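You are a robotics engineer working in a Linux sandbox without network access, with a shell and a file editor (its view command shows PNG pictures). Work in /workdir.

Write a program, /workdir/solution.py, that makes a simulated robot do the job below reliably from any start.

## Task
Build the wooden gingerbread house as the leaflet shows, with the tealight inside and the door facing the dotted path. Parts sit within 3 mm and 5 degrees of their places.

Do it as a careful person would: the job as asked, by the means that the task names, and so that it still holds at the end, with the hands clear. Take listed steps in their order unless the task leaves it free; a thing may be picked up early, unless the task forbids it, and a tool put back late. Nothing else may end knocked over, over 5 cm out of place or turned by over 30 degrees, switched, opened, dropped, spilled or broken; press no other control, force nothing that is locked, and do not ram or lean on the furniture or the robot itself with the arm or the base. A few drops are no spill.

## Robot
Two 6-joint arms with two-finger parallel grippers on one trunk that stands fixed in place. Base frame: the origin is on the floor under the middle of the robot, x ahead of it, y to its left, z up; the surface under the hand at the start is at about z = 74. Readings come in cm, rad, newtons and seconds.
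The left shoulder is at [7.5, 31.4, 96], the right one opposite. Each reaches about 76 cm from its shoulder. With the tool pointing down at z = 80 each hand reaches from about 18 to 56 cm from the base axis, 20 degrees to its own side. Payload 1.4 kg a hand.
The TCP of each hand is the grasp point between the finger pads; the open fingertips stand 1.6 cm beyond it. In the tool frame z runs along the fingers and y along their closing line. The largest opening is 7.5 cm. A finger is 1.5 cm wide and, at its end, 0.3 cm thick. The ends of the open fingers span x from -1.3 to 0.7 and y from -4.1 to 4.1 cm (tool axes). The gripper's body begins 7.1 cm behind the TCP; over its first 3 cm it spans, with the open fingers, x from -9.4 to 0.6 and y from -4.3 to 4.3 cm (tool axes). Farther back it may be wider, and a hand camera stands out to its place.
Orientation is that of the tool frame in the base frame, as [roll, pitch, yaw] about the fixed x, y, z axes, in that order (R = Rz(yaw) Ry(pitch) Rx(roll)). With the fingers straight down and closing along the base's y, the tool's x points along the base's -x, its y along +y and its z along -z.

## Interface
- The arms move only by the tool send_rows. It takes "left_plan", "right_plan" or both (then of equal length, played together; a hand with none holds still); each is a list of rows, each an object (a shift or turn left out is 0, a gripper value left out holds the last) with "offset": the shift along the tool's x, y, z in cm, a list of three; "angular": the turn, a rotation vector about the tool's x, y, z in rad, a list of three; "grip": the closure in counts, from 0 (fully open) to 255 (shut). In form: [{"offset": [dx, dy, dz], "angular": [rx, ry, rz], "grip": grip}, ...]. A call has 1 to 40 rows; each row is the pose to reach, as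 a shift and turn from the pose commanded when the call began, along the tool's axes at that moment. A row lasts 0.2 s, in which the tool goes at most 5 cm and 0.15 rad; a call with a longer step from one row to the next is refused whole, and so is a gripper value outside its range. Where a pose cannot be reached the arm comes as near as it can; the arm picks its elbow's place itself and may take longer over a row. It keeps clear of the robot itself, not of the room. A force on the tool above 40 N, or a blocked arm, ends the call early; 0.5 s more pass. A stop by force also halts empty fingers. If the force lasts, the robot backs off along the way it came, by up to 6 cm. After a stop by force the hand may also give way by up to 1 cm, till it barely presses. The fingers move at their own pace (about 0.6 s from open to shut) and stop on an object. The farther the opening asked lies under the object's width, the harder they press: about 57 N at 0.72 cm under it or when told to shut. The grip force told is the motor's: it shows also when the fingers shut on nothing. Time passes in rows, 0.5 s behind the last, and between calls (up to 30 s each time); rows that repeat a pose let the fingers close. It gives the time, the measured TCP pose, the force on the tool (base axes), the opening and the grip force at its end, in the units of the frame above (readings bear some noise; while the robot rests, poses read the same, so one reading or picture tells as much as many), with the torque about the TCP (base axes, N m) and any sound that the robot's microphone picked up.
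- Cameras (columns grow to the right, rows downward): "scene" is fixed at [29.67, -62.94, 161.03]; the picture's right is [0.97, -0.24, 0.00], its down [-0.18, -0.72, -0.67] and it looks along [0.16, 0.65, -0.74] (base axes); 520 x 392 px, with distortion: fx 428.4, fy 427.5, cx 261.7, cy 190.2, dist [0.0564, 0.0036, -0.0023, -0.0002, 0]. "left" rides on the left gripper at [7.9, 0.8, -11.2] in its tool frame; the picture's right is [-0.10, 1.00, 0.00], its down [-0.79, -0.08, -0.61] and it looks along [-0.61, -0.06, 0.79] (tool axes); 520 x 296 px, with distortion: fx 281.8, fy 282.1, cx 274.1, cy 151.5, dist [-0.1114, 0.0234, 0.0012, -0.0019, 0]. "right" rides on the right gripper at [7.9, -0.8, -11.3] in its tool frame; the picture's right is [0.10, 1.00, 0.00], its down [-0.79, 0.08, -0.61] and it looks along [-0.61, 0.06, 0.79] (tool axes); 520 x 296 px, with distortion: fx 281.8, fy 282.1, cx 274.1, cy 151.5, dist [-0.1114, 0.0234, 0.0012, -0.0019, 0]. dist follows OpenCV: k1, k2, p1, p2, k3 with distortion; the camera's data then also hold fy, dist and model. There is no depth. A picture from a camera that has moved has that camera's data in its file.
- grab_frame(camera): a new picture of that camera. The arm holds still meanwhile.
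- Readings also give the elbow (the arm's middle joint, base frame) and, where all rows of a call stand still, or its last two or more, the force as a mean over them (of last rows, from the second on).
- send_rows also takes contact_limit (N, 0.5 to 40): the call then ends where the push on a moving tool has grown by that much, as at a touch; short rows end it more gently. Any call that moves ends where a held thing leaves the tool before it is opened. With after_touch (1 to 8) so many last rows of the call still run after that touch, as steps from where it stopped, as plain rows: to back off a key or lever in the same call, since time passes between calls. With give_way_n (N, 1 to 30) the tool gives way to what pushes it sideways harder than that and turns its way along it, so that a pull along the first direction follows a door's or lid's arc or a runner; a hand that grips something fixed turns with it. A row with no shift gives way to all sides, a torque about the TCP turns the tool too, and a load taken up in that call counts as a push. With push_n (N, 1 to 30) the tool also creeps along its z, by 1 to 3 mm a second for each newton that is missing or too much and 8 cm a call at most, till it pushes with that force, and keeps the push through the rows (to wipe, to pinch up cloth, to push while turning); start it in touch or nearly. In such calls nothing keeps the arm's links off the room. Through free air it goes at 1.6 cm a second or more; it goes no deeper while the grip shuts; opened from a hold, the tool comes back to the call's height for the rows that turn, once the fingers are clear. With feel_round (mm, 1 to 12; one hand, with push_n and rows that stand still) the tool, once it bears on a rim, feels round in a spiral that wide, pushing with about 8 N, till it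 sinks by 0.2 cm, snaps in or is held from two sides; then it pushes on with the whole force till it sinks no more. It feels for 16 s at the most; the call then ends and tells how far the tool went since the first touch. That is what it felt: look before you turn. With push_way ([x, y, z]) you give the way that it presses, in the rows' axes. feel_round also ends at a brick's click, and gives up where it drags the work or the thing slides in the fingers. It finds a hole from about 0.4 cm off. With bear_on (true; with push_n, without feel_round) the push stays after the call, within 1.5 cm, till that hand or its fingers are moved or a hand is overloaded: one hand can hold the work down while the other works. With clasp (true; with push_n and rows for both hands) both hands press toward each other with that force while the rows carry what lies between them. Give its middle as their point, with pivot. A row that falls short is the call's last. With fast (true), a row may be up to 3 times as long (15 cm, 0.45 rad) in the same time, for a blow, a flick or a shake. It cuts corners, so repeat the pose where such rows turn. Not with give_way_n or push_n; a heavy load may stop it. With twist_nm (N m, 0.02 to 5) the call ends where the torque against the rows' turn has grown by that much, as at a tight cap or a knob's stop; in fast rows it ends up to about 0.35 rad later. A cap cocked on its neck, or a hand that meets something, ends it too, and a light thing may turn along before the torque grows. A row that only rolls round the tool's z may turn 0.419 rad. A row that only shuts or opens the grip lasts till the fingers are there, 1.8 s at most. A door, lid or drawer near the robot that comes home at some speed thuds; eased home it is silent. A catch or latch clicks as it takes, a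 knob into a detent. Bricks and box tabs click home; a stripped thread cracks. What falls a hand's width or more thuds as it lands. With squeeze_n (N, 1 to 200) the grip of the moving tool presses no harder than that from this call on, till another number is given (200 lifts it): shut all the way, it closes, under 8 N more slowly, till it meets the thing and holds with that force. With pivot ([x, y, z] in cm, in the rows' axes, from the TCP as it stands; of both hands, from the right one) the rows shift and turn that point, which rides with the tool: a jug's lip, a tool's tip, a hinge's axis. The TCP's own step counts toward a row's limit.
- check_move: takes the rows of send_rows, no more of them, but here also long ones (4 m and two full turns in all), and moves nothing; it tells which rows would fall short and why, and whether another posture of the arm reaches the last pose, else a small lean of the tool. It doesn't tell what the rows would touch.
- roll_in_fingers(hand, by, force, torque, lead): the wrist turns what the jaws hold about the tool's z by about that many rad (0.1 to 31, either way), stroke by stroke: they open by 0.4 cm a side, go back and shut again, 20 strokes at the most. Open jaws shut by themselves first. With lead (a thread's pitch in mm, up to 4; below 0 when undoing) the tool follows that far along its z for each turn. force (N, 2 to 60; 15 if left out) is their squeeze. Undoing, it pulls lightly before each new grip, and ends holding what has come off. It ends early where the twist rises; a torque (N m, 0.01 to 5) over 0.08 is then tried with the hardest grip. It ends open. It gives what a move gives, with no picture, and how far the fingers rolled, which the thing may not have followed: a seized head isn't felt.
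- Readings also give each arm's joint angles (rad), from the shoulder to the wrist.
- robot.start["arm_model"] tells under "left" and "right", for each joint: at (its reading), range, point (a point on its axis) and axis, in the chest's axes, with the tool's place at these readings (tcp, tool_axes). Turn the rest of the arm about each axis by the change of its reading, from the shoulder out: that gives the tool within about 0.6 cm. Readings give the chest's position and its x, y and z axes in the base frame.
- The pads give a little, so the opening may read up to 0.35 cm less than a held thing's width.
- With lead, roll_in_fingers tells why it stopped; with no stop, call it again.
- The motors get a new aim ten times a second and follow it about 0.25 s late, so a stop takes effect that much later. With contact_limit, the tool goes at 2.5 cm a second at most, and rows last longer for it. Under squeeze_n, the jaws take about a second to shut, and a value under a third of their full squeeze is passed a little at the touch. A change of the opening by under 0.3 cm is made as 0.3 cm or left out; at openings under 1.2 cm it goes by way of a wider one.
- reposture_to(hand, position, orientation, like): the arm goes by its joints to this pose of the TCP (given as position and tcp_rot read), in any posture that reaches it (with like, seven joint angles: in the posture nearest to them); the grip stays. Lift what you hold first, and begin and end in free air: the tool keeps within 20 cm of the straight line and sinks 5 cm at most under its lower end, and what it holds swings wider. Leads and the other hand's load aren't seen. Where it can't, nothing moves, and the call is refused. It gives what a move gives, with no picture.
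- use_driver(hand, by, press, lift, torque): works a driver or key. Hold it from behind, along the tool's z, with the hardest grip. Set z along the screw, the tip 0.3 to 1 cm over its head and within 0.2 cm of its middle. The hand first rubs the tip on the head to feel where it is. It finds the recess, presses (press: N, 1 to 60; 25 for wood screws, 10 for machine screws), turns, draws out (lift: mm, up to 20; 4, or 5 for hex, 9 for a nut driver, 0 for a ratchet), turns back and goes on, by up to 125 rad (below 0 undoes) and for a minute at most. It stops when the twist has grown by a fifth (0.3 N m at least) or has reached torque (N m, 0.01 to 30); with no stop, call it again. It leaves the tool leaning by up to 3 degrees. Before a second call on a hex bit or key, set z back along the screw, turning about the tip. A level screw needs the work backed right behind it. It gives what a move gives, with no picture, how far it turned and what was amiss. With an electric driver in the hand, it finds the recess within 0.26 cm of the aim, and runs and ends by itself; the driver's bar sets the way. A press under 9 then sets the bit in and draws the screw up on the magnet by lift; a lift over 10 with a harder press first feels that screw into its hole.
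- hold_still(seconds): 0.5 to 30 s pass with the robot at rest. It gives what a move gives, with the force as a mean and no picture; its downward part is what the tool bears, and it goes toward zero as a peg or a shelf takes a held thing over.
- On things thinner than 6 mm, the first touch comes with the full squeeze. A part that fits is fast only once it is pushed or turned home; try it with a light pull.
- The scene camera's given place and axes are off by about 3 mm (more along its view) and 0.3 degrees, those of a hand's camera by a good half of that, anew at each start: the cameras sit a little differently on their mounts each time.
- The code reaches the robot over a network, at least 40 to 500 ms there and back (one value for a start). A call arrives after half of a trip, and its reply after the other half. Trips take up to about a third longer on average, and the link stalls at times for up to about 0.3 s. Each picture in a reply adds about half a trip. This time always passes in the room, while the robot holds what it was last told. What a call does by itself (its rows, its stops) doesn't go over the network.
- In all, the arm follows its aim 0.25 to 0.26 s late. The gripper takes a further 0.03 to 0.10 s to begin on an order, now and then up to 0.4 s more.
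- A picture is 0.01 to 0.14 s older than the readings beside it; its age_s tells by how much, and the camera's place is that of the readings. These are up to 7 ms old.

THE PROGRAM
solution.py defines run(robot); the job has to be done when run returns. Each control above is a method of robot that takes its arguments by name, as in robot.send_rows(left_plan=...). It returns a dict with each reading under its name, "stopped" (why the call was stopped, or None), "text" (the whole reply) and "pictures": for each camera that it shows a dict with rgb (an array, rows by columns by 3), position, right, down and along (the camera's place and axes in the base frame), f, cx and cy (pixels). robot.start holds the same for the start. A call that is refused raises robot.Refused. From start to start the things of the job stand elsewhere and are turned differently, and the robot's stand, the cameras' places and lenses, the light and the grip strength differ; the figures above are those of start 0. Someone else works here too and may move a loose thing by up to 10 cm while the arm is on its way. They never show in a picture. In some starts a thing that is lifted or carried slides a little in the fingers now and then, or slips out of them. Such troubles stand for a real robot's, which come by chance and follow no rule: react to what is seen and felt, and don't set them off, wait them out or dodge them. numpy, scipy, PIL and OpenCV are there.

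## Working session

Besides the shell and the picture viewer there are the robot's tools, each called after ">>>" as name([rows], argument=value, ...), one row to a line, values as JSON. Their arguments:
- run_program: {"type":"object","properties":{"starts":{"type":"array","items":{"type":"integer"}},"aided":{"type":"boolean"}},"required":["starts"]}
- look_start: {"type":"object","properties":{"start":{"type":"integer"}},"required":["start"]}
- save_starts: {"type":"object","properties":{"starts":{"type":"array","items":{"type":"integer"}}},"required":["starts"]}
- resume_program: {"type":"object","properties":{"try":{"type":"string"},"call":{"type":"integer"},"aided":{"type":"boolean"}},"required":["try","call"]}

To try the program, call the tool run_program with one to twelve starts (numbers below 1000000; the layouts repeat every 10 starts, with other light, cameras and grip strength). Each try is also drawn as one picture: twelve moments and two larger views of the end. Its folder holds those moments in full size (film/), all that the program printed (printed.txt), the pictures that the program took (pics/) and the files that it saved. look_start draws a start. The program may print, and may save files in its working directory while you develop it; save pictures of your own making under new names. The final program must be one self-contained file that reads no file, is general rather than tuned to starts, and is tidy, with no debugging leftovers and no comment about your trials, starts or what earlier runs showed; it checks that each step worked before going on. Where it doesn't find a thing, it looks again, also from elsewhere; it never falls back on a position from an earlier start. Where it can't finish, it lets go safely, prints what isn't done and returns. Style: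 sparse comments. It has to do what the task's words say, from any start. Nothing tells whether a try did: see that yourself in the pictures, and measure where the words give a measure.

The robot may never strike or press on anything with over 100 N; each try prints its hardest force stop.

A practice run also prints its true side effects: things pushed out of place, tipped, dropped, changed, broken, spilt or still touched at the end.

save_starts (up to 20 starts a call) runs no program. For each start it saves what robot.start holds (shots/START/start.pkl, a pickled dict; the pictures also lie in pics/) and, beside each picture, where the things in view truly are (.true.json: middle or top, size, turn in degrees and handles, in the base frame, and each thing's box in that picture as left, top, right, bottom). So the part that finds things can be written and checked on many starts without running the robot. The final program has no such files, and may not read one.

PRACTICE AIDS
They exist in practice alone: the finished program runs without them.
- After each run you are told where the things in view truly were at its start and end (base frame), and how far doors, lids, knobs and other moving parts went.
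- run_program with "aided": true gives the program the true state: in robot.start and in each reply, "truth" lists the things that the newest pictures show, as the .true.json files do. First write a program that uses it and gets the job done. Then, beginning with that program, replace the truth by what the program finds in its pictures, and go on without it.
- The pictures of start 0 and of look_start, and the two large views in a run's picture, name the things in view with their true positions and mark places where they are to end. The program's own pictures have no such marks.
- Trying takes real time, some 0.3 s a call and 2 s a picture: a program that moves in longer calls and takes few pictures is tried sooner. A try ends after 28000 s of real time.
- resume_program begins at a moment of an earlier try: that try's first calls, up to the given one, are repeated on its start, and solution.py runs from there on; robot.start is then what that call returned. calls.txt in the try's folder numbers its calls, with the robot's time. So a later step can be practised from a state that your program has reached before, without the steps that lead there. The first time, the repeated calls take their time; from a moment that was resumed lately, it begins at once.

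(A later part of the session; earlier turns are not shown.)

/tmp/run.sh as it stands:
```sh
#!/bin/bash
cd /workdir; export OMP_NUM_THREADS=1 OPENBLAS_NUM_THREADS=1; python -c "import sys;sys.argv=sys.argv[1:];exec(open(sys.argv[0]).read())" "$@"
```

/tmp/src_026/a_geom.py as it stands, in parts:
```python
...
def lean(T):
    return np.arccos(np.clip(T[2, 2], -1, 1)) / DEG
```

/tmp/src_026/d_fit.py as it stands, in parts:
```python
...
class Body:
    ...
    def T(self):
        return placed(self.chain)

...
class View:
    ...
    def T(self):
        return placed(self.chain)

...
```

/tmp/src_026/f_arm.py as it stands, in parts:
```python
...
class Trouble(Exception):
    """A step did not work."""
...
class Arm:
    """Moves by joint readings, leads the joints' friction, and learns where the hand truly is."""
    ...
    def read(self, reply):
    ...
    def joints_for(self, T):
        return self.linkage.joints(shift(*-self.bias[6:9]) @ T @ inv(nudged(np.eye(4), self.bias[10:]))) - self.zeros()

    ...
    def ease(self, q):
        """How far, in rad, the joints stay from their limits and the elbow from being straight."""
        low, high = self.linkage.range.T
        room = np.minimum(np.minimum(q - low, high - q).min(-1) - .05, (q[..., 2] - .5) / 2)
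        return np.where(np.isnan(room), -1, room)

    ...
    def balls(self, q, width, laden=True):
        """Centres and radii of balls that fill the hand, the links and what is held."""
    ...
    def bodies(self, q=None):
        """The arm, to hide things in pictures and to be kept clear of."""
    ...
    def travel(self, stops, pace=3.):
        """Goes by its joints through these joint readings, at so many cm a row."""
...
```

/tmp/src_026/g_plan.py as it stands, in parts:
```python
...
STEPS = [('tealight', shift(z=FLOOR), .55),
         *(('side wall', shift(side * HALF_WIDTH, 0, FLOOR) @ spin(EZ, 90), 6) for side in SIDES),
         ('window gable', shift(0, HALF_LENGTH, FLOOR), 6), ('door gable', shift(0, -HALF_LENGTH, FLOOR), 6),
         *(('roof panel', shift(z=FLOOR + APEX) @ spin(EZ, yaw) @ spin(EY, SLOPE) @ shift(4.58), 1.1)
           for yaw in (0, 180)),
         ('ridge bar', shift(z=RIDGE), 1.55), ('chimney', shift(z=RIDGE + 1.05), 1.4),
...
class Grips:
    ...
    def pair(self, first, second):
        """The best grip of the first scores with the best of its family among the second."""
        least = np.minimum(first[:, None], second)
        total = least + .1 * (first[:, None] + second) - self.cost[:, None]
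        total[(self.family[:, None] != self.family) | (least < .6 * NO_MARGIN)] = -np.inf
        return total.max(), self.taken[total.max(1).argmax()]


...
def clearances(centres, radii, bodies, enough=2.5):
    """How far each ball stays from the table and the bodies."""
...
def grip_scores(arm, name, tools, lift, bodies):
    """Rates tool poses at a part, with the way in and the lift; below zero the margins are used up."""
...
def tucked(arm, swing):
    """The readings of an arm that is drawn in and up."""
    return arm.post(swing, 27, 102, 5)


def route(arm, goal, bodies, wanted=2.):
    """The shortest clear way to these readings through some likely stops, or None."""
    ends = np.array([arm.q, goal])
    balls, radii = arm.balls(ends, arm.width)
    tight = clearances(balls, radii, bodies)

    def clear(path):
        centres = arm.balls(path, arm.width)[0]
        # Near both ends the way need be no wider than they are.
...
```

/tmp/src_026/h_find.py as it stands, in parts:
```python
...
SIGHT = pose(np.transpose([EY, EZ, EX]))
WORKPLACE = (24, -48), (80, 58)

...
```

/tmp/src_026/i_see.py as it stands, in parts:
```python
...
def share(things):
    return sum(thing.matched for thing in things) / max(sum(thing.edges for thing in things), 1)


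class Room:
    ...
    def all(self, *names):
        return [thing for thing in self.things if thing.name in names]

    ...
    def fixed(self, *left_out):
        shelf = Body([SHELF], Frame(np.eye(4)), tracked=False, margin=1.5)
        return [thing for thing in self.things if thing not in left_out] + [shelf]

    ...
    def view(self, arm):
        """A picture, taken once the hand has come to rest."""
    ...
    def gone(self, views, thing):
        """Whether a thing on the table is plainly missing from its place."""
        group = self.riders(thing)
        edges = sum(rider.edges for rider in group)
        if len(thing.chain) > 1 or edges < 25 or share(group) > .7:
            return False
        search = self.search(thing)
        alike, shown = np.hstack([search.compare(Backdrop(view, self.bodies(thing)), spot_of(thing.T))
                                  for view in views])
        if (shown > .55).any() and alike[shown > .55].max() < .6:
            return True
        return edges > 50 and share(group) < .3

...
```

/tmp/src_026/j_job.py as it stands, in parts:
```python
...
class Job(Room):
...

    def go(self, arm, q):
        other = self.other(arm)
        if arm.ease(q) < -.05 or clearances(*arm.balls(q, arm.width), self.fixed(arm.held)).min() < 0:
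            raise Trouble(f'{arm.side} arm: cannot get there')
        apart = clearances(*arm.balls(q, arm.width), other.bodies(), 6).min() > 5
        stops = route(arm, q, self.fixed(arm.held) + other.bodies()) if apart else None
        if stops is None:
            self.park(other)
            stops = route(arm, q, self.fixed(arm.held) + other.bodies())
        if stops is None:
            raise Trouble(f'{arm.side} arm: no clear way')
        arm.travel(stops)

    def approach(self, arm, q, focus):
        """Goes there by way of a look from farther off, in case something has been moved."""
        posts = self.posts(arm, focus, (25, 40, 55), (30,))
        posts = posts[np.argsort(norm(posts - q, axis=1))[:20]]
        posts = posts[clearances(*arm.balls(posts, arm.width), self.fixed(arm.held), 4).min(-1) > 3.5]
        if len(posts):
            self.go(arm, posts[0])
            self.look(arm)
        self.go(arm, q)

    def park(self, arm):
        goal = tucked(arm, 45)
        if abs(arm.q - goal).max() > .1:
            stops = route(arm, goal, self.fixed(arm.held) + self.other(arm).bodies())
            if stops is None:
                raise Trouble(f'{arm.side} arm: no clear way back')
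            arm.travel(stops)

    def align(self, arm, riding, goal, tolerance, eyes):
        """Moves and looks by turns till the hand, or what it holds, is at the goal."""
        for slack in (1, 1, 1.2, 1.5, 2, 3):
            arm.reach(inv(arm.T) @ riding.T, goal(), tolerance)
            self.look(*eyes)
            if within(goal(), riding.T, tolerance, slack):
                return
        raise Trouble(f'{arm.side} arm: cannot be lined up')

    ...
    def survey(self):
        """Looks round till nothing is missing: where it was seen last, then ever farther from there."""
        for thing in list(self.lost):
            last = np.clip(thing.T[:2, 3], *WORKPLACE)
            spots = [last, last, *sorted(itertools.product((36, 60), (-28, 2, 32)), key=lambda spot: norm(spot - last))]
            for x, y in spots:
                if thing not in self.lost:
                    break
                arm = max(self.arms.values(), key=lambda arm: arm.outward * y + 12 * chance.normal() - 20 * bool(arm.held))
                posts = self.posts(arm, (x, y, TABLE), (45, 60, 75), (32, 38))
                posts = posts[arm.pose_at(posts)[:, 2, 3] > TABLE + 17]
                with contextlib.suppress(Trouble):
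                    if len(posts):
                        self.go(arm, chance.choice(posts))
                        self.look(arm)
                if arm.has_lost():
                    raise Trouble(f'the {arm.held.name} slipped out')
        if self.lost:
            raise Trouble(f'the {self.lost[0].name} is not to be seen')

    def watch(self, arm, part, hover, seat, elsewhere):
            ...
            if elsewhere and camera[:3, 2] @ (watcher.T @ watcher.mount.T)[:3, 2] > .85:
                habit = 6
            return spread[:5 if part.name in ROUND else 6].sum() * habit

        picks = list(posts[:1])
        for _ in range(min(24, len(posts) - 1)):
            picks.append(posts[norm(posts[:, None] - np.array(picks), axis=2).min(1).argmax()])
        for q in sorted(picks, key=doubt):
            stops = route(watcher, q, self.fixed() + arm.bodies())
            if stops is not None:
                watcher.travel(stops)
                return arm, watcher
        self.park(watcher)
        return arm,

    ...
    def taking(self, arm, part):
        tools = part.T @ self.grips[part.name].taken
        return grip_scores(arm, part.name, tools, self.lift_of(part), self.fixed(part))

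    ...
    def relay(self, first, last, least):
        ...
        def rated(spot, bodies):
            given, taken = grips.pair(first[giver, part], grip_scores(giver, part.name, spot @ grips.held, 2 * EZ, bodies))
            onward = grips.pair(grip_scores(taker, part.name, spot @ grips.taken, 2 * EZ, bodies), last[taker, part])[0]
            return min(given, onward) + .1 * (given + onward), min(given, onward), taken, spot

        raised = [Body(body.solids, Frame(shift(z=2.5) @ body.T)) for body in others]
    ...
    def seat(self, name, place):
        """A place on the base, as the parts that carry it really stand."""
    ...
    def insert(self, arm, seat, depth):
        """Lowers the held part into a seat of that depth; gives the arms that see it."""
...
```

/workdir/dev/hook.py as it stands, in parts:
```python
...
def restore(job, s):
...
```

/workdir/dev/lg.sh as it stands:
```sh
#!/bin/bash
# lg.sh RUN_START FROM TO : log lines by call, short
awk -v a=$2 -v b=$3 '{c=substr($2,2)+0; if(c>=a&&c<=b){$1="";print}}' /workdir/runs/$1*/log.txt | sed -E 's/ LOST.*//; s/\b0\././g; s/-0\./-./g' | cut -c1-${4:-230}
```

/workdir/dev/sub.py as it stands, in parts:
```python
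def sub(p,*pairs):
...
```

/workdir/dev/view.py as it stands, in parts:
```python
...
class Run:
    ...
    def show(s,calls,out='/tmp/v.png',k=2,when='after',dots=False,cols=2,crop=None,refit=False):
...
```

```bash
cd /workdir && bash dev/lg.sh 026_start150 72 150 170 | grep -E 'align|slide|watcher|TROUB|travel|sink|sits|PLACE'; echo; bash dev/lg.sh 026_start151 330 400 170 | grep -E 'align|slide|watcher|TROUB|travel|sink|sits|PLACE'
```

```text
 c74 align [.01 .15 .01 -.4 -.4 -.3]
 c78 align [.06 .06 -.06 .1 .1 .2] ok
 c79 slide [.06 .06 -3.56 .1 .1 .2] -> [.14 -.09 .01 .2 .2 -.0] F [-6.7, -2.7, -.5] w 2.24
 c82 align [-.14 .04 -.01 .8 1.6 .3] ok
 c84 slide [1.94 -.16 1.72 .0 .0 .0] -> [.15 -.01 .13 .1 .0 .0] F [3.9, 2.8, -.2] w .5
 c85 PLACE side wall
 c87 travel left 3 to [ 49.29 -10.36 84.4 ] qerr [-2 -5 10 -6 1 0]
 c89 travel left 2 to [61.39 -2.59 88.31] qerr [ 0 -6 8 -3 -10 -2]
 c90 travel right 1 to [ 49.2 -20.86 84.52] qerr [ 3 -7 12 -14 8 3]
 c90 watcher 2 [ 43.7 -32.25 88.94] [ .43 .85 -.3 ]
 c95 slide [-.16 -.04 -.75 .6 .5 .7] -> [.09 -.10 .05 .3 .2 -.0] F [4.5, -3.7, .8] w .5
 c100 align [-.18 -.01 .09 -.3 .3 .0]
 c105 align [-.20 .17 -.55 .4 .3 .2]
 c106 slide [.53 .13 .25 -.4 .3 .2] -> [.42 .17 .32 -.1 .8 .2] F [7.4, -6.0, .1] w .5
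 c111 align [.08 -.07 .26 -.8 .0 .1]
 c116 align [-.32 .27 -.44 .2 .8 .1]
 c121 align [.13 -.11 .67 -.9 -.3 .0]
 c122 slide [-.57 -.02 -.37 .6 -.3 -.7] -> [-.06 .01 -.00 .1 .1 .1] F [9.6, -6.9, 2.0] w .5
 c126 align [-.08 .12 -.90 .4 .4 .1]
 c126 !TROUBLE left arm: cannot be lined up
 c126 PLACE side wall
 c127 travel right 1 to [ 25.18 -49.03 101.99] qerr [ 4 0 -2 -2 2 1]
 c128 travel left 2 to [ 49.39 -10.12 84.07] qerr [-1 5 0 2 5 -3]
 c130 travel left 2 to [61.67 -2.43 88.54] qerr [-3 -1 2 -4 -5 2]
 c131 travel right 1 to [ 49.66 -21.42 84.16] qerr [2 0 7 5 3 2]
 c131 watcher 2 [ 43.39 -32.29 88.87] [ .47 .82 -.32]
 c134 slide [-1.10 -.00 -.88 .6 -.1 -.3] -> [.07 .02 .04 -.2 .2 -.1] F [5.0, -3.3, .4] w .5
 c136 align [-.07 .08 -.24 .4 .2 .6]
 c141 align [.03 -.09 .34 .1 -.0 -.4]
 c146 align [-.13 .10 .03 .7 .5 .6]

 c331 travel left 1 to [ 27.86 -12.21 83.54] qerr [ 3 -5 5 -2 -1 2]
 c333 slide [.15 .23 -3.51 -.3 .0 .0] -> [-.09 .07 -.29 -.2 -.2 -.3] F [2.2, -5.7, 1.7] w 3.5
 c335 align [.05 .16 -.11 -.0 .2 -.4]
 c338 align [-.03 .00 -.08 .2 -.1 -1.1] ok
 c339 slide [-.03 .00 -3.58 .2 -.1 -1.1] -> [.04 -.02 .05 -.0 -.1 -.3] F [-1.6, 3.5, .5] w 3.5
 c340 align [.05 .07 .05 -.1 -.1 -.3] ok
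 c342 slide [.00 -.00 1.50 .0 .0 .0] -> [.40 -.25 .89 .5 .9 .0] F [.6, -1.3, -.8] w 1.7
 c343 PLACE roof panel
 c344 travel left 3 to [60.29 21.17 87.92] qerr [ 0 3 8 3 2 -4]
 c346 travel left 1 to [55.86 9.12 86.94] qerr [ 2 9 -11 6 11 -5]
 c348 travel right 2 to [40.54 3.09 85.23] qerr [ 0 0 -1 9 -4 5]
 c348 watcher 2 [28.09 -.02 90.2 ] [ .92 .24 -.32]
 c351 slide [.27 -.51 -1.16 -.1 1.1 -.2] -> [.19 .29 -.16 -.6 .3 .1] F [1.1, -.5, -.2] w 1.7
 c356 align [.16 .00 -.23 -.2 -.1 .1]
 c361 align [.16 .18 -.27 .3 1.1 -.1]
 c366 align [-.09 -.09 .11 -.9 -1.5 .2]
 c371 align [.20 .24 -.31 -.2 -1.2 .3]
 c376 align [.29 .33 -.15 .3 1.0 .0]
 c381 align [.30 .28 -.21 -.0 1.2 .1]
 c381 !TROUBLE left arm: cannot be lined up
 c381 PLACE roof panel
 c382 travel left 1 to [55.5 21.89 87.64] qerr [ 1 2 18 -5 -1 0]
 c384 travel right 1 to [ 25.24 -49.13 102.03] qerr [ 2 -3 1 -3 3 0]
 c385 travel left 1 to [55.67 8.78 86.89] qerr [ 5 -3 19 1 -3 2]
 c386 travel right 2 to [40.9 2.94 85.34] qerr [-2 -2 -1 3 -5 -6]
 c386 watcher 2 [28.44 -.25 90.24] [ .92 .25 -.31]
 c389 slide [-.15 -.44 -.89 .6 -.1 -.1] -> [-.18 .13 -.21 -.3 .3 .5] F [-9.7, 2.6, -.9] w 1.73
 c394 align [.18 .26 -.02 .5 1.9 -.2]
 c399 align [.22 .22 -.14 .2 1.6 -.0]
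```

```bash
cd /workdir && cat > /tmp/t.py <<'E'
exec(open('dev/view.py').read().split("if __name__")[0])
def f(v): return ' '.join('%4d'%x for x in np.round(v*1000))
for name,a,b in (('026_start150',95,150),('026_start151',351,381)):
    r=Run(name)
    for m in r.recs:
        if m['kind']=='move' and a<=m['call']<=b and m['side']=='left':
            print(m['call'],'want',f(m['path'][-1]-m['q0']),'| err',f(m['q1']-m['path'][-1]),'| drag',f(m['drag']),'| sag',f(m['sag'][:4]), np.round(m['force']).astype(int))
    print(m['q1'] if 'q1' in m else '')
E
/tmp/run.sh /tmp/t.py
```

```text
95 want   -3   25  -20   -9   11    8 | err    0    3   -3    1   -6    0 | drag    9   31   20   13   13   12 | sag    0   -1   -6    1 [ 4 -4  1]
96 want    0    0    0    0    6    0 | err   -2    1    9   -2   -6    0 | drag    9   30   19   13   15   12 | sag    0   -2   -6    1 [ 8 -7  1]
97 want    0   -8    0    0    0    3 | err    0    7   -5    5    0    1 | drag    9   30   19   13   18   12 | sag    0   -2   -6    1 [ 9 -6  2]
98 want    0   -5    0    0    0    0 | err    2   -2    1    5    0    0 | drag    9   32   19   13   18   11 | sag    0   -3   -6    1 [1 0 0]
101 want    0    3    0   -9    5   -5 | err    0   -3   20   -8   -1   -6 | drag    9   31   19   13   18   11 | sag    0   -3   -6    1 [-8  7 -2]
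102 want    0    0  -11    0    0    3 | err    0    1   -9   19    0   -1 | drag    9   33   19   10   18    9 | sag    0   -2   -6    2 [ 5 -4  1]
103 want    0    0    0   -8    0    5 | err    0    2   14   -8    2   -1 | drag    9   33   15   10   18   10 | sag    0   -2   -4    2 [10 -8  0]
106 want   -1    2  -23   11   -5   -3 | err   -5    9   -3    7   -8    1 | drag    9   33   15    7   18   10 | sag    0   -2   -4    3 [ 7 -6  0]
107 want    0   -9    0    0    0    8 | err    2  -11    9    0    2    1 | drag    8   30   14    6   15   10 | sag    0   -3   -4    2 [-8  7 -2]
108 want    0    8    0   -9    0   -4 | err    0   -8   -5    3    0    0 | drag    8   26   14    6   15   10 | sag    0   -2   -4    2 [-9  8 -1]
109 want    0   11    0    0    0    0 | err    0   -7   10   -6    0    0 | drag    8   29   14    7   15   10 | sag    0   -1   -4    1 [-8  6 -1]
112 want    0    4    0    0    0   -4 | err    0    8    2    0    0    4 | drag    8   31   14    7   15   10 | sag    0    0   -4    1 [-3  3 -1]
113 want    0   -9    0    0    0    0 | err    0    7   -9    8    0    0 | drag    8   28   14    7   15   12 | sag    0   -1   -4    1 [-8  6 -3]
114 want    0   -3    0    0    0    0 | err    0    0    7    7    0    0 | drag    8   31   14    7   15   12 | sag    0   -2   -4    1 [-4  4 -1]
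117 want    0   -5    0  -14    0   -3 | err    0    1    4    4    0    0 | drag    8   31   14    7   15   12 | sag    0   -2   -4    1 [ 9 -7  2]
118 want    0    0    0   -9    0    0 | err    0   -3    5    0    0    0 | drag    8   31   14    8   15   12 | sag    0   -2   -4    1 [-5  4 -1]
119 want    0    0    0    0    0    4 | err   -2   -2  -19   10    0   -1 | drag    8   31   14    8   15   12 | sag    0   -2   -4    1 [-10   8  -2]
122 want    3   17  -10    6    9   -4 | err    1    4  -11    7   -2   -3 | drag    8   31   14    8   15   12 | sag    0   -2   -4    1 [10 -7  2]
128 want   50 -127  234  234 -521 1052 | err   -1    5    0    2    5   -3 | drag    8   29   10    6   16   11 | sag    0   -3   -2    0 [ 1 -1 -1]
130 want  -48  114 -297 -174  516 -1049 | err   -3   -1    2   -4   -5    2 | drag    8   28   10    6   17   12 | sag    0   -3   -2   -1 [-8  5 -2]
134 want    3    3   48  -43   10    1 | err    2    8  -15   13    2    6 | drag    8   28   11    7   16   13 | sag    0   -3   -2    0 [ 5 -3  0]
137 want    0   -4    0    0    0    0 | err    0    4    4    5    0    0 | drag    8   25   15   11   15   11 | sag    0   -4   -1   -2 [ 8 -6  0]
138 want    0    0  -13    0    0    0 | err    0   -2   -1    0    0    0 | drag    8   27   15   11   15   11 | sag    0   -5   -1   -2 [ 2 -2  0]
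139 want    0    0    0    0   -5  -11 | err    0   -3    5   -5   -2   -3 | drag    8   27   15   11   15   11 | sag    0   -5   -1   -2 [-7  6 -2]
142 want    0    6    0    0    4    5 | err    0   -3  -42   21   -2   -3 | drag    8   27   15   11   14   10 | sag    0   -5   -1   -2 [-1  1  1]
143 want    0   22    0    8    0    0 | err   -1   -1    9   -1   -2   -2 | drag    8   28   15   11   15   11 | sag    0   -5   -1   -2 [ 6 -5  0]
144 want    0   -4    0    0    6   15 | err    0   -8   14   -5    0   -1 | drag    8   28   15   12   15   11 | sag    0   -4   -1   -2 [-8  7 -2]
147 want    0    0    0   -7    0   -5 | err    0    7   -5    9    0    1 | drag    8   25   15   12   15   11 | sag    0   -3   -1   -2 [ 7 -5  0]
148 want    0    0    0  -11    0   -4 | err    1   -2   14  -10    0   -1 | drag    8   25   15   15   15   11 | sag    0   -3   -1   -3 [-3  2  0]
149 want    0   -6    0    0   -4   -6 | err    0    4    8   -4    0    4 | drag    8   25   15   11   15   11 | sag    0   -3   -1   -1 [ 7 -4  1]
[-0.8   0.07  1.57  1.37  1.6   0.03]
351 want   13   38  -41   -5  -17   11 | err   -3    0   -1  -11    5    3 | drag    7   19   11   10   15   11 | sag    0    1   -6   -1 [1 0 0]
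352 want    5    0    0   11    0    0 | err    0   -2    7  -11    0    0 | drag    8   19   11    6   17   10 | sag    0    1   -6    1 [ 0  0 -1]
353 want    0    0    0    0    0   11 | err    0    4    2    2    0   -4 | drag    8   19   11   10   17   10 | sag    0    1   -6    3 [ 4 -2  0]
354 want    0   -6    0    0    0   -3 | err    0    4    1   -4    0    0 | drag    8   19   11   10   17   12 | sag    0    1   -6    3 [12 -2  1]
357 want    0   -5    0    0    0    5 | err    0    3    4   -2    0   -2 | drag    8   20   11   10   17   12 | sag    0    0   -6    3 [3 0 0]
358 want    0   -5    0    0    0    0 | err    0    5    0    2    0    0 | drag    8   21   11   10   17   13 | sag    0    0   -6    3 [ 4 -1  0]
359 want   -9    0    0    0  -28  -12 | err    1   -1   10    0    7   -2 | drag    8   23   11   10   17   13 | sag    0   -1   -6    3 [-4  0 -2]
362 want    0   -8    0    0    8    0 | err    0    1   11   -3    4    0 | drag    9   23   11   10   20   12 | sag    0   -1   -6    3 [2 0 0]
363 want    0    0  -12    0   -6    7 | err    0    0  -14    5   -1    2 | drag    9   23   11   10   18   12 | sag    0   -1   -6    3 [ 5 -2  1]
364 want   17    0    0    0   49   22 | err    0    0    0    2   -6   -1 | drag    9   23    7   10   18   11 | sag    0   -1   -4    3 [-2  1 -1]
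367 want    0    4    0    0   -4    0 | err    0   -1    3    0   -1    2 | drag   10   23    7   10   20   12 | sag    0   -1   -4    3 [-2  1  0]
368 want    0    0    0    0    0  -10 | err    0    0   -2    0    0   -1 | drag   10   24    7   10   20   12 | sag    0   -1   -4    3 [1 0 0]
369 want    0    0    0    0    0    6 | err    0    0   11   -2    0   -2 | drag   10   24    7   10   20   11 | sag    0   -1   -4    3 [-4  0 -1]
372 want  -17    0    0    0  -45  -22 | err   -4    0   -2    7    5   -1 | drag   10   24    7   10   20   12 | sag    0   -1   -4    3 [2 0 1]
373 want    4    0    0   -8    0    7 | err    0   -2    0    6    0    2 | drag    9   24    7   10   21   12 | sag    0   -1   -4    3 [-4  0  0]
374 want    0    0    0    0    0  -11 | err    1    2   11   -3    0    0 | drag   10   24    7   12   21   11 | sag    1   -1   -4    2 [3 0 0]
377 want    0    0  -13    0    0    5 | err   -1    0  -10    5    0    4 | drag   10   24    7   12   21   11 | sag    1   -1   -4    2 [ 5 -2  0]
378 want   12    0    0    0   33    9 | err   -2   -2   19   -7    4    0 | drag   10   24    6   12   21   10 | sag    1   -1   -3    2 [-6  2 -2]
379 want   -9    0    0   -9  -40   -8 | err   -3    4    0    4    0   -3 | drag   11   24    6   12   20   10 | sag    1   -1   -3    2 [ 9 -1  2]
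[-0.8   0.05  1.59  1.38  1.54 -0.04]
```

```bash
cd /workdir && cat > /tmp/t.py <<'E'
exec(open('dev/view.py').read().split("if __name__")[0])
rows=[]
for d in sorted(glob.glob('/workdir/runs/02[06]*')):
    r=Run(d)
    for m in r.recs:
        if m['kind']=='move' and m['free']:
            w=m['path'][-1]-m['q0']
            if abs(w).max()<.05: rows.append((m['q0'],w,m['q1']-m['path'][-1],m['held'],d[-3:],m['call']))
q=np.array([x[0] for x in rows]);w=np.array([x[1] for x in rows]);e=np.array([x[2] for x in rows])
for lo,hi in ((0,.5),(.5,.6),(.6,.7),(.7,.8),(.8,.9),(.9,1.1),(1.1,1.4),(1.4,1.8),(1.8,3)):
    k=(q[:,2]>lo)&(q[:,2]<=hi)
    if k.sum():print(lo,hi,k.sum(),'still',[round(1e3*np.sqrt(np.mean(e[k&(abs(w[:,j])<.001),j]**2)),1) for j in range(6)],'moving',[round(1e3*np.sqrt(np.mean(e[k&(abs(w[:,j])>.001),j]**2)),1) for j in range(6)])
for x in rows:
    if (x[4],x[5]) in(('150',101),('151',363)):print(x[0])
import collections
c=collections.defaultdict(list)
for x in rows:
    if x[3]:c[x[3]].append(x[0][2])
for k,v in c.items():print(k,len(v),np.percentile(v,[5,25,50,75]))
E
/tmp/run.sh /tmp/t.py | sed 's/np.float64//g'
```

```text
0.5 0.6 14 still [(0.7), (4.1), (16.0), (8.4), (1.1), (0.9)] moving [(1.2), (6.2), (10.3), (8.2), (1.5), (3.0)]
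0.6 0.7 26 still [(0.9), (1.6), (8.4), (6.4), (0.6), (0.0)] moving [(3.3), (4.7), (6.0), (5.5), (5.0), (2.8)]
0.7 0.8 62 still [(0.7), (2.1), (5.4), (3.0), (0.4), (0.7)] moving [(4.1), (5.2), (7.8), (8.1), (4.4), (2.6)]
0.8 0.9 379 still [(0.9), (1.2), (3.9), (2.3), (0.5), (0.6)] moving [(3.0), (4.7), (8.8), (5.5), (3.5), (2.8)]
0.9 1.1 693 still [(0.9), (0.8), (2.4), (1.6), (0.6), (0.6)] moving [(3.5), (4.5), (8.1), (6.2), (3.4), (2.9)]
1.1 1.4 590 still [(0.9), (0.7), (1.0), (0.9), (0.7), (0.6)] moving [(4.3), (3.2), (4.8), (4.6), (3.6), (3.0)]
1.4 1.8 343 still [(1.0), (0.5), (0.8), (0.8), (0.7), (0.6)] moving [(3.8), (2.8), (4.7), (4.3), (3.5), (2.8)]
1.8 3 411 still [(1.1), (0.5), (0.7), (0.8), (0.7), (0.6)] moving [(4.5), (3.0), (4.7), (4.9), (3.3), (2.9)]
[0.63 1.15 0.61 0.66 2.11 0.61]
[ 0.3   0.98  0.9   1.05  0.92 -1.63]
tealight 114 [0.75 0.94 1.32 1.45]
side wall 247 [0.6  0.87 0.97 1.14]
window gable 201 [0.85 0.9  0.94 1.18]
door gable 70 [0.88 0.9  0.94 1.11]
roof panel 354 [0.83 0.89 0.98 1.13]
ridge bar 111 [0.78 0.86 0.92 1.  ]
chimney 83 [0.8  0.85 0.88 0.99]
lamp post 81 [1.52 1.86 2.15 2.16]
fir 239 [0.99 1.27 1.34 2.14]
```

```bash
cd /workdir && cat > /tmp/t.py <<'E'
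exec(open('dev/view.py').read().split("if __name__")[0])
from multiprocessing import Pool
old=Arm.ease
def mk(div):
    def ease(self,q):
        low, high = self.linkage.range.T
        b=q[..., 2] - .5
        room = np.minimum(np.minimum(q - low, high - q).min(-1) - .05, np.minimum(b/2,b/div))
        return np.where(np.isnan(room), -1, room)
    return ease
def one(d):
    out=[]
    r=Run(d);j=r.job
    for div in (2,5):
      Arm.ease=mk(div);line=f'{d[-3:]} '
      for s in [x for x in r.recs if x['kind']=='step' and x['step']>=0]:
        restore(j,s['after'])
        name,place,depth=STEPS[len(j.built)];end=j.seat(name,place);drop=(depth+1.5)*end[:3,2]
        grips, parts = j.grips[name], [part for part in j.all(name) if part not in j.built]
        first = {(arm, part): j.taking(arm, part) for arm in j.arms.values() for part in parts}
        last = {(arm, part): grip_scores(arm, name, end @ grips.held, drop, j.fixed(part)) for arm, part in first}
        arm, part = max(first, key=lambda pair: grips.pair(first[pair], last[pair])[0])
        score, taken = grips.pair(first[arm, part], last[arm, part])
        if score==-np.inf: line+='| %s -         '%name[:2];continue
        k=np.flatnonzero((grips.taken==taken).all((1,2)))[0];fam=np.flatnonzero(grips.family==grips.family[k]);m=fam[last[arm,part][fam].argmax()]
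        line+='|%s%s %2d %.1f %.1f '%(name[:2],arm.side[0].upper(),round(180-lean(grips.held[k])),arm.joints_for(part.T@taken)[2],arm.joints_for(end@grips.held[m])[2])+('!' if score<.15 else '')
      out.append(line)
    return out
with Pool(2) as p:
    for o in p.map(one,sorted(glob.glob('/workdir/runs/026*'))): print('\n'.join(o))
E
time /tmp/run.sh /tmp/t.py
```

```text
150 |teL 45 2.1 1.3 |siL 50 1.0 0.9 |siL 35 1.2 1.1 |wiL 57 1.9 1.1 |doL 39 1.6 1.1 |roR 30 1.8 0.8 | ro -         | ri -         |chR 50 0.9 1.0 |laL  0 1.2 1.1 |fiR 35 1.0 1.6 
150 |teL 45 2.1 1.3 |siL 50 1.0 1.0 |siL 45 1.3 1.4 |wiL 69 2.1 1.4 |doL 51 1.9 1.5 |roR 40 2.1 1.3 | ro -         | ri -         |chR 50 1.3 1.0 |laL 40 2.1 1.9 |fiR 40 1.3 1.7 
151 |teR 45 1.8 1.5 |siL 35 1.3 1.1 |siL 35 1.4 1.5 |wiL 45 1.8 1.2 |doL 24 1.2 1.2 |roR  0 1.9 1.2 | ro -         |riR 40 1.2 1.1 |chR 40 1.8 1.0 |laL 40 1.7 2.2 |fiL 35 2.3 1.0 |fiL 40 2.2 2.1 
151 |teR 45 1.8 1.5 |siL 35 1.3 1.2 |siL 35 1.4 1.5 |wiL 54 2.0 1.4 |doL 36 1.6 1.5 |roR  0 1.9 1.2 | ro -         |riR 50 1.4 1.4 |chR 50 2.0 1.4 |laL 40 1.7 2.2 |fiL 40 2.3 1.3 |fiL 40 2.2 2.1 
152 |teL 20 1.5 0.8 |siL 35 1.1 1.2 |siL 35 1.0 1.5 |wiL 42 1.3 1.1 |doL 24 0.9 1.2 |roR  0 1.6 1.5 | ro -         |riR 35 1.2 1.0 |chR 45 0.9 1.1 |laL 40 1.5 2.2 |fiL 35 2.3 1.1 |fiL 40 2.3 2.1 
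152 |teL 45 2.2 1.6 |siL 40 1.3 1.4 |siL 45 1.3 1.7 |wiL 54 1.6 1.5 |doL 36 1.4 1.6 |roR  0 1.6 1.5 | ro -         |riR 50 1.3 1.3 |chR 50 1.1 1.4 |laL 40 1.5 2.2 |fiL 40 2.4 1.4 |fiL 40 2.3 2.1 
153 |teL 20 2.1 0.8 |siL 35 0.9 1.1 |siL 35 0.9 1.5 |wiL 42 1.4 1.1 |doL 30 0.9 1.3 |roR  0 1.5 0.9 | ro -         |riR 45 0.8 1.2 |chR 35 1.6 0.9 |laL  0 1.4 1.6 |fiL 40 2.2 0.9 |fiL 45 2.3 2.3 
153 |teR 45 1.8 1.5 |siL 35 1.1 1.2 |siL 30 1.1 1.4 |wiL 54 1.7 1.4 |doL 42 1.4 1.6 |roR 20 1.8 1.3 | ro -         |riR 50 1.0 1.3 |chR 45 1.8 1.3 |laL  0 1.4 1.6 |fiL 45 2.2 1.3 |fiL 45 2.3 2.3 
154 |teR 45 1.2 1.1 |siL 50 1.1 1.0 |siL 35 1.1 1.1 |wiL 57 1.8 1.1 |doL 39 1.5 1.2 |roR 25 2.1 0.9 | ro -         |riR 55 1.2 0.9 |chR 50 0.8 1.0 |laL 40 1.7 1.9 |fiR 35 1.4 1.7 |fiL 40 2.1 2.0 
154 |teL 45 2.4 1.3 |siL 50 1.0 1.0 |siL 45 1.3 1.4 |wiL 69 2.0 1.4 |doL 51 1.8 1.5 |roR 35 2.3 1.3 | ro -         |riR 55 1.2 0.9 !|chR 50 0.9 1.2 |laL 40 1.7 1.9 |fiR 35 1.4 1.7 |fiL 40 2.1 2.0 
155 |teL 20 1.6 0.9 |siL 35 0.9 1.2 |siL 35 0.9 1.6 |wiL 42 1.2 1.2 |doL 30 1.0 1.4 |roR  0 1.9 1.1 |roL 25 0.6 0.8 !|riR 40 1.2 1.0 |chR 35 1.0 1.0 |laL 40 1.7 2.2 |fiL 35 1.5 1.0 |fiL 40 2.3 2.2 
155 |teL 45 2.4 1.7 |siL 35 1.1 1.2 |siL 50 1.2 1.9 |wiL 51 1.5 1.4 |doL 39 1.3 1.6 |roR 15 2.1 1.3 |roL 25 0.6 0.8 !|riR 50 1.4 1.3 |chR 45 1.3 1.3 |laL 40 1.7 2.2 |fiL 45 1.5 1.6 |fiL 40 2.3 2.2 
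156 |teR 45 1.8 1.1 |siL 40 1.0 1.0 |siL 35 1.1 1.3 |wiL 51 1.7 1.1 |doL 30 1.2 1.1 |roR 20 2.0 0.9 |roL 35 0.7 0.6 !|riR 50 1.2 1.1 |chR 55 0.8 1.1 |laL 40 1.7 2.0 |fiR 35 0.8 1.7 |fiL 45 2.0 2.0 
156 |teL 45 2.5 1.5 |siL 45 1.1 1.2 |siL 40 1.2 1.4 |wiL 63 1.9 1.4 |doL 42 1.6 1.5 |roR 30 2.2 1.3 |roL 35 0.7 0.6 !|riR 50 1.2 1.1 |chR 55 0.8 1.3 |laL 40 1.7 2.0 |fiL 45 2.4 1.4 |fiL 45 2.0 2.0 
157 |teL 45 2.2 1.7 |siL 35 1.0 1.0 |siL 35 0.9 1.5 |wiL 45 1.6 1.1 |doL 27 0.9 1.2 |roR  0 1.7 1.3 | ro -         |riR 35 1.0 1.0 |chR 45 0.8 1.1 |laL 40 2.1 2.1 |fiL 40 1.9 1.0 |fiL 45 2.3 2.2 
157 |teL 45 2.2 1.7 |siL 35 1.0 1.1 |siL 30 1.2 1.3 |wiL 57 1.9 1.5 |doL 39 1.4 1.5 |roR  0 1.5 1.3 | ro -         |riR 50 1.1 1.3 |chR 50 1.0 1.5 |laL 40 2.1 2.1 |fiL 45 1.9 1.4 |fiL 45 2.3 2.2 
158 |teL 20 1.5 1.3 |siL 35 1.0 1.6 |siL 40 0.9 1.9 |wiL 36 0.9 1.3 |doL 30 1.0 1.7 |roR 15 1.4 0.8 |roL 55 0.8 1.0 !|riL 50 0.6 1.3 |chR 50 0.9 0.9 |laL 40 1.6 2.4 |fiL 35 2.1 1.4 |fiL 45 2.5 2.4 
158 |teL 20 1.5 1.3 |siL 30 1.2 1.4 |siL 50 1.3 2.1 |wiL 48 1.4 1.7 |doL 39 1.4 1.9 |roR 25 1.7 1.3 |roL 55 0.8 1.0 !|riL 55 0.9 1.4 |chR 50 1.4 1.0 |laL 40 1.6 2.4 |fiL 35 2.1 1.4 |fiL 45 2.5 2.4 
159 |teR 45 1.1 1.1 |siL 45 1.1 1.1 |siL 40 1.2 1.2 |wiL 57 2.0 1.1 |doL 36 1.3 1.2 |roR  0 1.4 0.9 | ro -         
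159 |teR 45 1.3 1.1 |siL 50 1.2 1.2 |siL 45 1.3 1.3 |wiL 63 2.1 1.3 |doL 45 1.6 1.4 |roR 25 2.2 1.3 | ro -         
real	0m33.792s
user	0m58.861s
sys	0m1.017s
```

```bash
cd /workdir && cat > /tmp/e.py <<'E'
from dev.sub import sub
sub('f_arm.py',('''        room = np.minimum(np.minimum(q - low, high - q).min(-1) - .05, (q[..., 2] - .5) / 2)
''','''        bend = np.interp(q[..., 2], (0, .5, 3), (-.25, 0, .625))
        room = np.minimum(np.minimum(q - low, high - q).min(-1) - .05, bend)
'''))
sub('g_plan.py',('def route(arm, goal, bodies, wanted=2.):','def route(arm, goal, bodies, wanted):'))
sub('h_find.py',('WORKPLACE = (24, -48), (80, 58)','WORKPLACE = (17, -48), (80, 58)'))
sub('i_see.py',('share(group) > .7:','share(group) > .6:'),('alike[shown > .55].max() < .6:','alike[shown > .55].max() < min(.6, 1.05 - share(group)):'))
sub('j_job.py',(('    def go(self, arm, q):','    def approach('),'''    def move(self, arm, q, widths=(2, 1)):
        """Goes to these joint readings if there is a clear way."""
        for wanted in widths:
            stops = route(arm, q, self.fixed(arm.held) + self.other(arm).bodies(), wanted)
            if stops is not None:
                arm.travel(stops)
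                return True
        return False

    def park(self, arm):
        goal = tucked(arm, 45)
        return abs(arm.q - goal).max() < .1 or self.move(arm, goal)

    def go(self, arm, q):
        other = self.other(arm)
        if arm.ease(q) < -.05 or clearances(*arm.balls(q, arm.width), self.fixed(arm.held)).min() < 0:
            raise Trouble(f'{arm.side} arm: cannot get there')
        if clearances(*arm.balls(q, arm.width), other.bodies(), 6).min() > 5 and self.move(arm, q, [2]):
            return
        if not self.park(other) and self.park(arm):
            self.park(other)
        if clearances(*arm.balls(q, arm.width), other.bodies()).min() < 1 or not self.move(arm, q):
            raise Trouble(f'{arm.side} arm: no clear way')

'''),
(('''    def park(self, arm):
        goal = tucked(arm, 45)
        if abs''','    def align('),''),
('''            stops = route(watcher, q, self.fixed() + arm.bodies())
            if stops is not None:
                watcher.travel(stops)
                return arm, watcher
        self.park(watcher)
''','''            if self.move(watcher, q, [2]):
                return arm, watcher
        if not self.park(watcher):
            raise Trouble(f'{watcher.side} arm: no clear way back')
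'''),
('''            return min(given, onward) + .1 * (given + onward), min(given, onward), taken, spot
''','''            weaker = min(given, onward)
            return weaker + .1 * (given + onward) - .01 * abs(spot[0, 3] - 38), weaker, taken, spot
'''),
)
E
cat dev/sub.py; python -c "
import sys;sys.path.insert(0,'/workdir');exec(open('/tmp/e.py').read())"; sed -n 34,80p src/j_job.py; grep -n "route(\|park(" src/*.py dev/*.py
```

```text
def sub(p,*pairs):
    p='/workdir/src/'+p if '/' not in p else p
    s=open(p).read()
    for a,b in pairs:
        if isinstance(a,tuple):
            i=s.index(a[0]);k=s.index(a[1],i) if a[1] else len(s);s=s[:i]+b+s[k:]
        else:
            assert s.count(a)==1,(p,a,s.count(a));s=s.replace(a,b)
    open(p,'w').write(s)


class Job(Room):
    def __init__(self, robot):
        super().__init__(robot)
        self.grips = {name: Grips(name) for name in PINCH}

    # ---- moving

    def move(self, arm, q, widths=(2, 1)):
        """Goes to these joint readings if there is a clear way."""
        for wanted in widths:
            stops = route(arm, q, self.fixed(arm.held) + self.other(arm).bodies(), wanted)
            if stops is not None:
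                arm.travel(stops)
                return True
        return False

    def park(self, arm):
        goal = tucked(arm, 45)
        return abs(arm.q - goal).max() < .1 or self.move(arm, goal)

    def go(self, arm, q):
        other = self.other(arm)
        if arm.ease(q) < -.05 or clearances(*arm.balls(q, arm.width), self.fixed(arm.held)).min() < 0:
            raise Trouble(f'{arm.side} arm: cannot get there')
        if clearances(*arm.balls(q, arm.width), other.bodies(), 6).min() > 5 and self.move(arm, q, [2]):
            return
        if not self.park(other) and self.park(arm):
            self.park(other)
        if clearances(*arm.balls(q, arm.width), other.bodies()).min() < 1 or not self.move(arm, q):
            raise Trouble(f'{arm.side} arm: no clear way')

    def approach(self, arm, q, focus):
        """Goes there by way of a look from farther off, in case something has been moved."""
        posts = self.posts(arm, focus, (25, 40, 55), (30,))
        posts = posts[np.argsort(norm(posts - q, axis=1))[:20]]
        posts = posts[clearances(*arm.balls(posts, arm.width), self.fixed(arm.held), 4).min(-1) > 3.5]
        if len(posts):
            self.go(arm, posts[0])
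            self.look(arm)
        self.go(arm, q)

    def align(self, arm, riding, goal, tolerance, eyes):
        """Moves and looks by turns till the hand, or what it holds, is at the goal."""
        for slack in (1, 1, 1.2, 1.5, 2, 3):
            arm.reach(inv(arm.T) @ riding.T, goal(), tolerance)
src/g_plan.py:123:def route(arm, goal, bodies, wanted):
src/j_job.py:46:            stops = route(arm, q, self.fixed(arm.held) + self.other(arm).bodies(), wanted)
src/j_job.py:52:    def park(self, arm):
src/j_job.py:62:        if not self.park(other) and self.park(arm):
src/j_job.py:63:            self.park(other)
src/j_job.py:171:        if not self.park(watcher):
src/j_job.py:389:                self.park(arm)
dev/e1.py:4:    for arm in job.arms.values(): job.park(arm)
dev/e1.py:7:        job.calibrate(arm);say('bias',arm.bias[:6]*1000,arm.bias[6:9]);job.park(arm)
dev/e3.py:13:        job.park(arm)
```

```bash
cd /workdir && sed -i 's/itertools.product((36, 60), (-28, 2, 32))/itertools.product((32, 60), (-28, 2, 32))/' src/j_job.py && cat dev/e0.py && python dev/build.py dev/e0.py && time timeout 550 /tmp/run.sh dev/fake.py 3 2>&1 | tail -5
```

```text
Stopped: left arm: cannot get there. Not in place: side wall, side wall, window gable, door gable, roof panel, roof panel, ridge bar, chimney, lamp post, fir, fir
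3 te 0.16 si 26.12 si 14.85 wi 18.34 do 33.71 ro 18.76 ro 32.73 ri 24.71 ch 38.65 fi 15.03 fi 22.26 la 35.67
real	0m56.690s
user	0m56.640s
sys	0m0.641s
```

```bash
cd /workdir && cat dev/fake.py | head -80; ls /tmp/fake* 2>/dev/null
```

```text
"""python dev/fake.py START : runs solution.py on a kinematic stand-in, in /tmp/fake"""
import sys,os,pickle
import numpy as np
S=int(sys.argv[1]);os.makedirs(f'/tmp/fake{S}/pics',exist_ok=True);os.chdir(f'/tmp/fake{S}')
G={};exec(compile(open('/workdir/solution.py').read(),'/workdir/solution.py','exec'),G)
exec(open('/workdir/dev/truths.py').read(),G)
G['LAYOUT']=S%10
globals().update({k:v for k,v in G.items() if not k.startswith('__')})
class Fake:
    class Refused(Exception): pass
    def __init__(s):
        s.start=pickle.load(open(f'/workdir/shots/{S}/start.pkl','rb'));s.r=dict(s.start);s.r.pop('pictures');s.n=0
        s.arms={};rng=np.random.default_rng(S)
        s.things=[Thing(n) for n,T in TRUTHS[S%10]]
        for t,(n,T) in zip(s.things,TRUTHS[S%10]): t.frame.T=np.array(T)
        for h in('left','right'):
            a=Arm.__new__(Arm);a.anchor=lambda:None;Arm.__init__(a,s,h);a.bias[:6]=rng.normal(size=6)*.025;a.bias[6:9]=-(a.T[:3,3]-a.linkage.tool(a.q)[:3,3])+rng.normal(size=3)*.4
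            s.arms[h]=a;a.cmd=a.linkage.tool(a.q);a.tool.T=a.T
    def put(s,h,T):
        a=s.arms[h];a.cmd=T;q=a.linkage.joints(T);assert np.isfinite(q).all()
        band=a.FRICTION+np.random.normal(size=6)*.0005;q=np.clip(a.q,q-a.sag-band,q-a.sag+band);a.slack=np.clip(a.slack+a.q[0]-q[0],-.003,.003);T=a.linkage.tool(q)
        a.q=q;a.tool.T=a.T;full=np.zeros(7);full[JOINTS]=q;s.r[h+'_joint angles']=full.tolist();s.r[h+'_position']=T[:3,3].tolist();s.r[h+'_tcp_rot']=Rotation.from_matrix(T[:3,:3]).as_euler('xyz').tolist()
    def reposture_to(s,hand,position,orientation,like=None):
        s.n+=1;s.put(hand,pose(Rotation.from_euler('xyz',orientation).as_matrix(),position));return dict(s.r)
    def send_rows(s,left_plan=None,right_plan=None,**k):
        s.n+=1
        for h,rows in(('left',left_plan),('right',right_plan)):
            if not rows: continue
            a=s.arms[h];assert len(rows)<=40;c=a.cmd
            for r in rows: s.put(h,c@pose(turn(r['angular']),r['offset']))
            if 'grip' in r:
                w=7.5*(1-r['grip']/255)
                if a.held and w>a.width: a.held.put(None,ON_TABLE);a.held=None
                for t in s.things:
                    if t.name in PINCH and w<.3 and norm(apply(t.T,(0,0,PINCH[t.name][0]))-apply(a.T,(0,0,1.35)))<2.2:
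                        a.held=t;t.put(a.tool,IN_HAND);w=PINCH[t.name][1]-.1
                a.width=s.r[h+'_width']=w
        return dict(s.r)
    def hold_still(s,seconds): s.n+=1;return dict(s.r)
    def grab_frame(s,camera):
        s.n+=1;p=dict(s.start['pictures'][camera]);T=camera_pose(p) if camera=='scene' else s.arms[camera].T@s.arms[camera].mount.T
        c=draw(Lens.of(p),T,[(b.solids,b.T) for b in s.things+[b for a in s.arms.values() for b in a.bodies()]])[0]
        p['rgb']=np.clip(cv2.resize(cv2.GaussianBlur(c,(0,0),1.3),None,fx=.5,fy=.5,interpolation=cv2.INTER_AREA)+np.random.normal(size=p['rgb'].shape)*3,0,255).astype(np.uint8)
        a=s.arms[camera];C=a.linkage.tool(a.q)@a.mount.T;p.update(position=C[:3,3],right=C[:3,0],down=C[:3,1],along=C[:3,2])
        cv2.imwrite(f'pics/{s.n:03d}_{camera}.png',p['rgb'][:,:,::-1]);return dict(pictures={camera:p})
f=Fake();G['run'](f)
print(S,' '.join('%s %.2f'%(t.name[:2],min(norm((inv(f.things[0].T)@t.T-p)[:3,3]) for n,p,d in STEPS if n==t.name)) for t in f.things[2:]))
/tmp/fake:
log.txt
pics
snaps.pkl

/tmp/fake1:
log.txt
pics
snaps.pkl

/tmp/fake3:
log.txt
pics
snaps.pkl

/tmp/fake6:
log.txt
pics
snaps.pkl

/tmp/fake7:
log.txt
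pics
snaps.pkl
```

```bash
cd /workdir && grep -E 'PICK|PLACE|TROUB|STEP|PUT' /tmp/fake3/log.txt | head -20; grep -n -B12 -m1 TROUB /tmp/fake3/log.txt | cut -c1-200
```

```text
    0 c2    STEP -1
   31 c16   STEP 0
   31 c16   PICK left tealight [38.08 12.09 74.  ] tool z [ 0.54  0.45 -0.71]
   34 c28   PLACE tealight
   40 c45   STEP 1
   41 c45   PICK left side wall [60.85 20.2  74.8 ] tool z [ 0.06 -0.65 -0.76]
   43 c57   PLACE side wall
   43 c57   !PUT BACK side wall
   44 c59   !TROUBLE left arm: cannot get there
   44 c59   PLACE side wall
   44 c59   !PUT BACK side wall
   45 c60   !TROUBLE left arm: cannot get there
   45 c60   PLACE side wall
   45 c60   !PUT BACK side wall
   46 c61   !TROUBLE left arm: cannot get there
   46 c61   PLACE side wall
   46 c61   !PUT BACK side wall
   47 c62   !TROUBLE left arm: cannot get there
   47 c62   PLACE side wall
   47 c62   !PUT BACK side wall
84-   42 c53       slide [-0.10 -0.03 -3.44 0.1 -0.1 0.1] -> [0.05 0.00 -0.01 -0.0 -0.0 -0.1] F [0.6, 0.3, -1.2] w 2.205882352941176
85-   42 c54     look l ba:243/243 ho:261/261 ro:47/47 ri:51/51 si:98/98 do:143/143 wi:300/300 | l[-0.01 -0.00 -0.00 0.0 0.0 0.0]
86-   42 c54       align [0.05 0.00 -0.02 0.1 -0.0 -0.1] ok
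87-   42 c55     jaws left 0 -> 0.5 0.0
88-   42 c56       slide [1.66 -0.36 1.97 0.0 0.0 0.0] -> [-0.03 0.02 -0.03 -0.0 -0.0 0.0] F [0.6, 0.3, -1.2] w 0.5
89-   43 c57     !slip [0.68 -0.07 -0.93 -4.3 -19.9 1.5] 70 -> 140
90-   43 c57     look l ba:276/282 ho:146/153 ri:56/56 si:140/186 do:88/88 wi:301/301 | l[-0.01 -0.00 0.00 0.0 0.0 0.0] | held[0.76 0.36 -0.94 -5.2 -20.9 5.8]
91-   43 c57   PLACE side wall
92-   43 c57       part [6.73 21.58 0.93 -15.8 -17.9 -91.3]
93-   43 c57   !PUT BACK side wall
94-   43 c58     travel left 2 to [50.22 16.29 87.  ] qerr [0 0 0 0 0 0]
95-   44 c59     look l ba:290/290 ho:60/60 te:80/80 la:124/124 fi:94/94 ri:85/85 si:133/187 | l[0.01 -0.00 0.00 0.0 0.0 0.0] | held[0.08 -0.05 0.04 -1.3 0.9 0.2]
96:   44 c59   !TROUBLE left arm: cannot get there
```

```bash
cd /workdir && cat > /tmp/t.py <<'E'
exec(open('dev/view.py').read().split("if __name__")[0])
r=Run('/tmp/fake3')
r.files={int(os.path.basename(f).split('_')[0]):f for f in glob.glob('/tmp/fake3/pics/*.png')}
r.show([54,57],k=1,dots=True)
E
/tmp/run.sh /tmp/t.py
```

```text
(no output)
```

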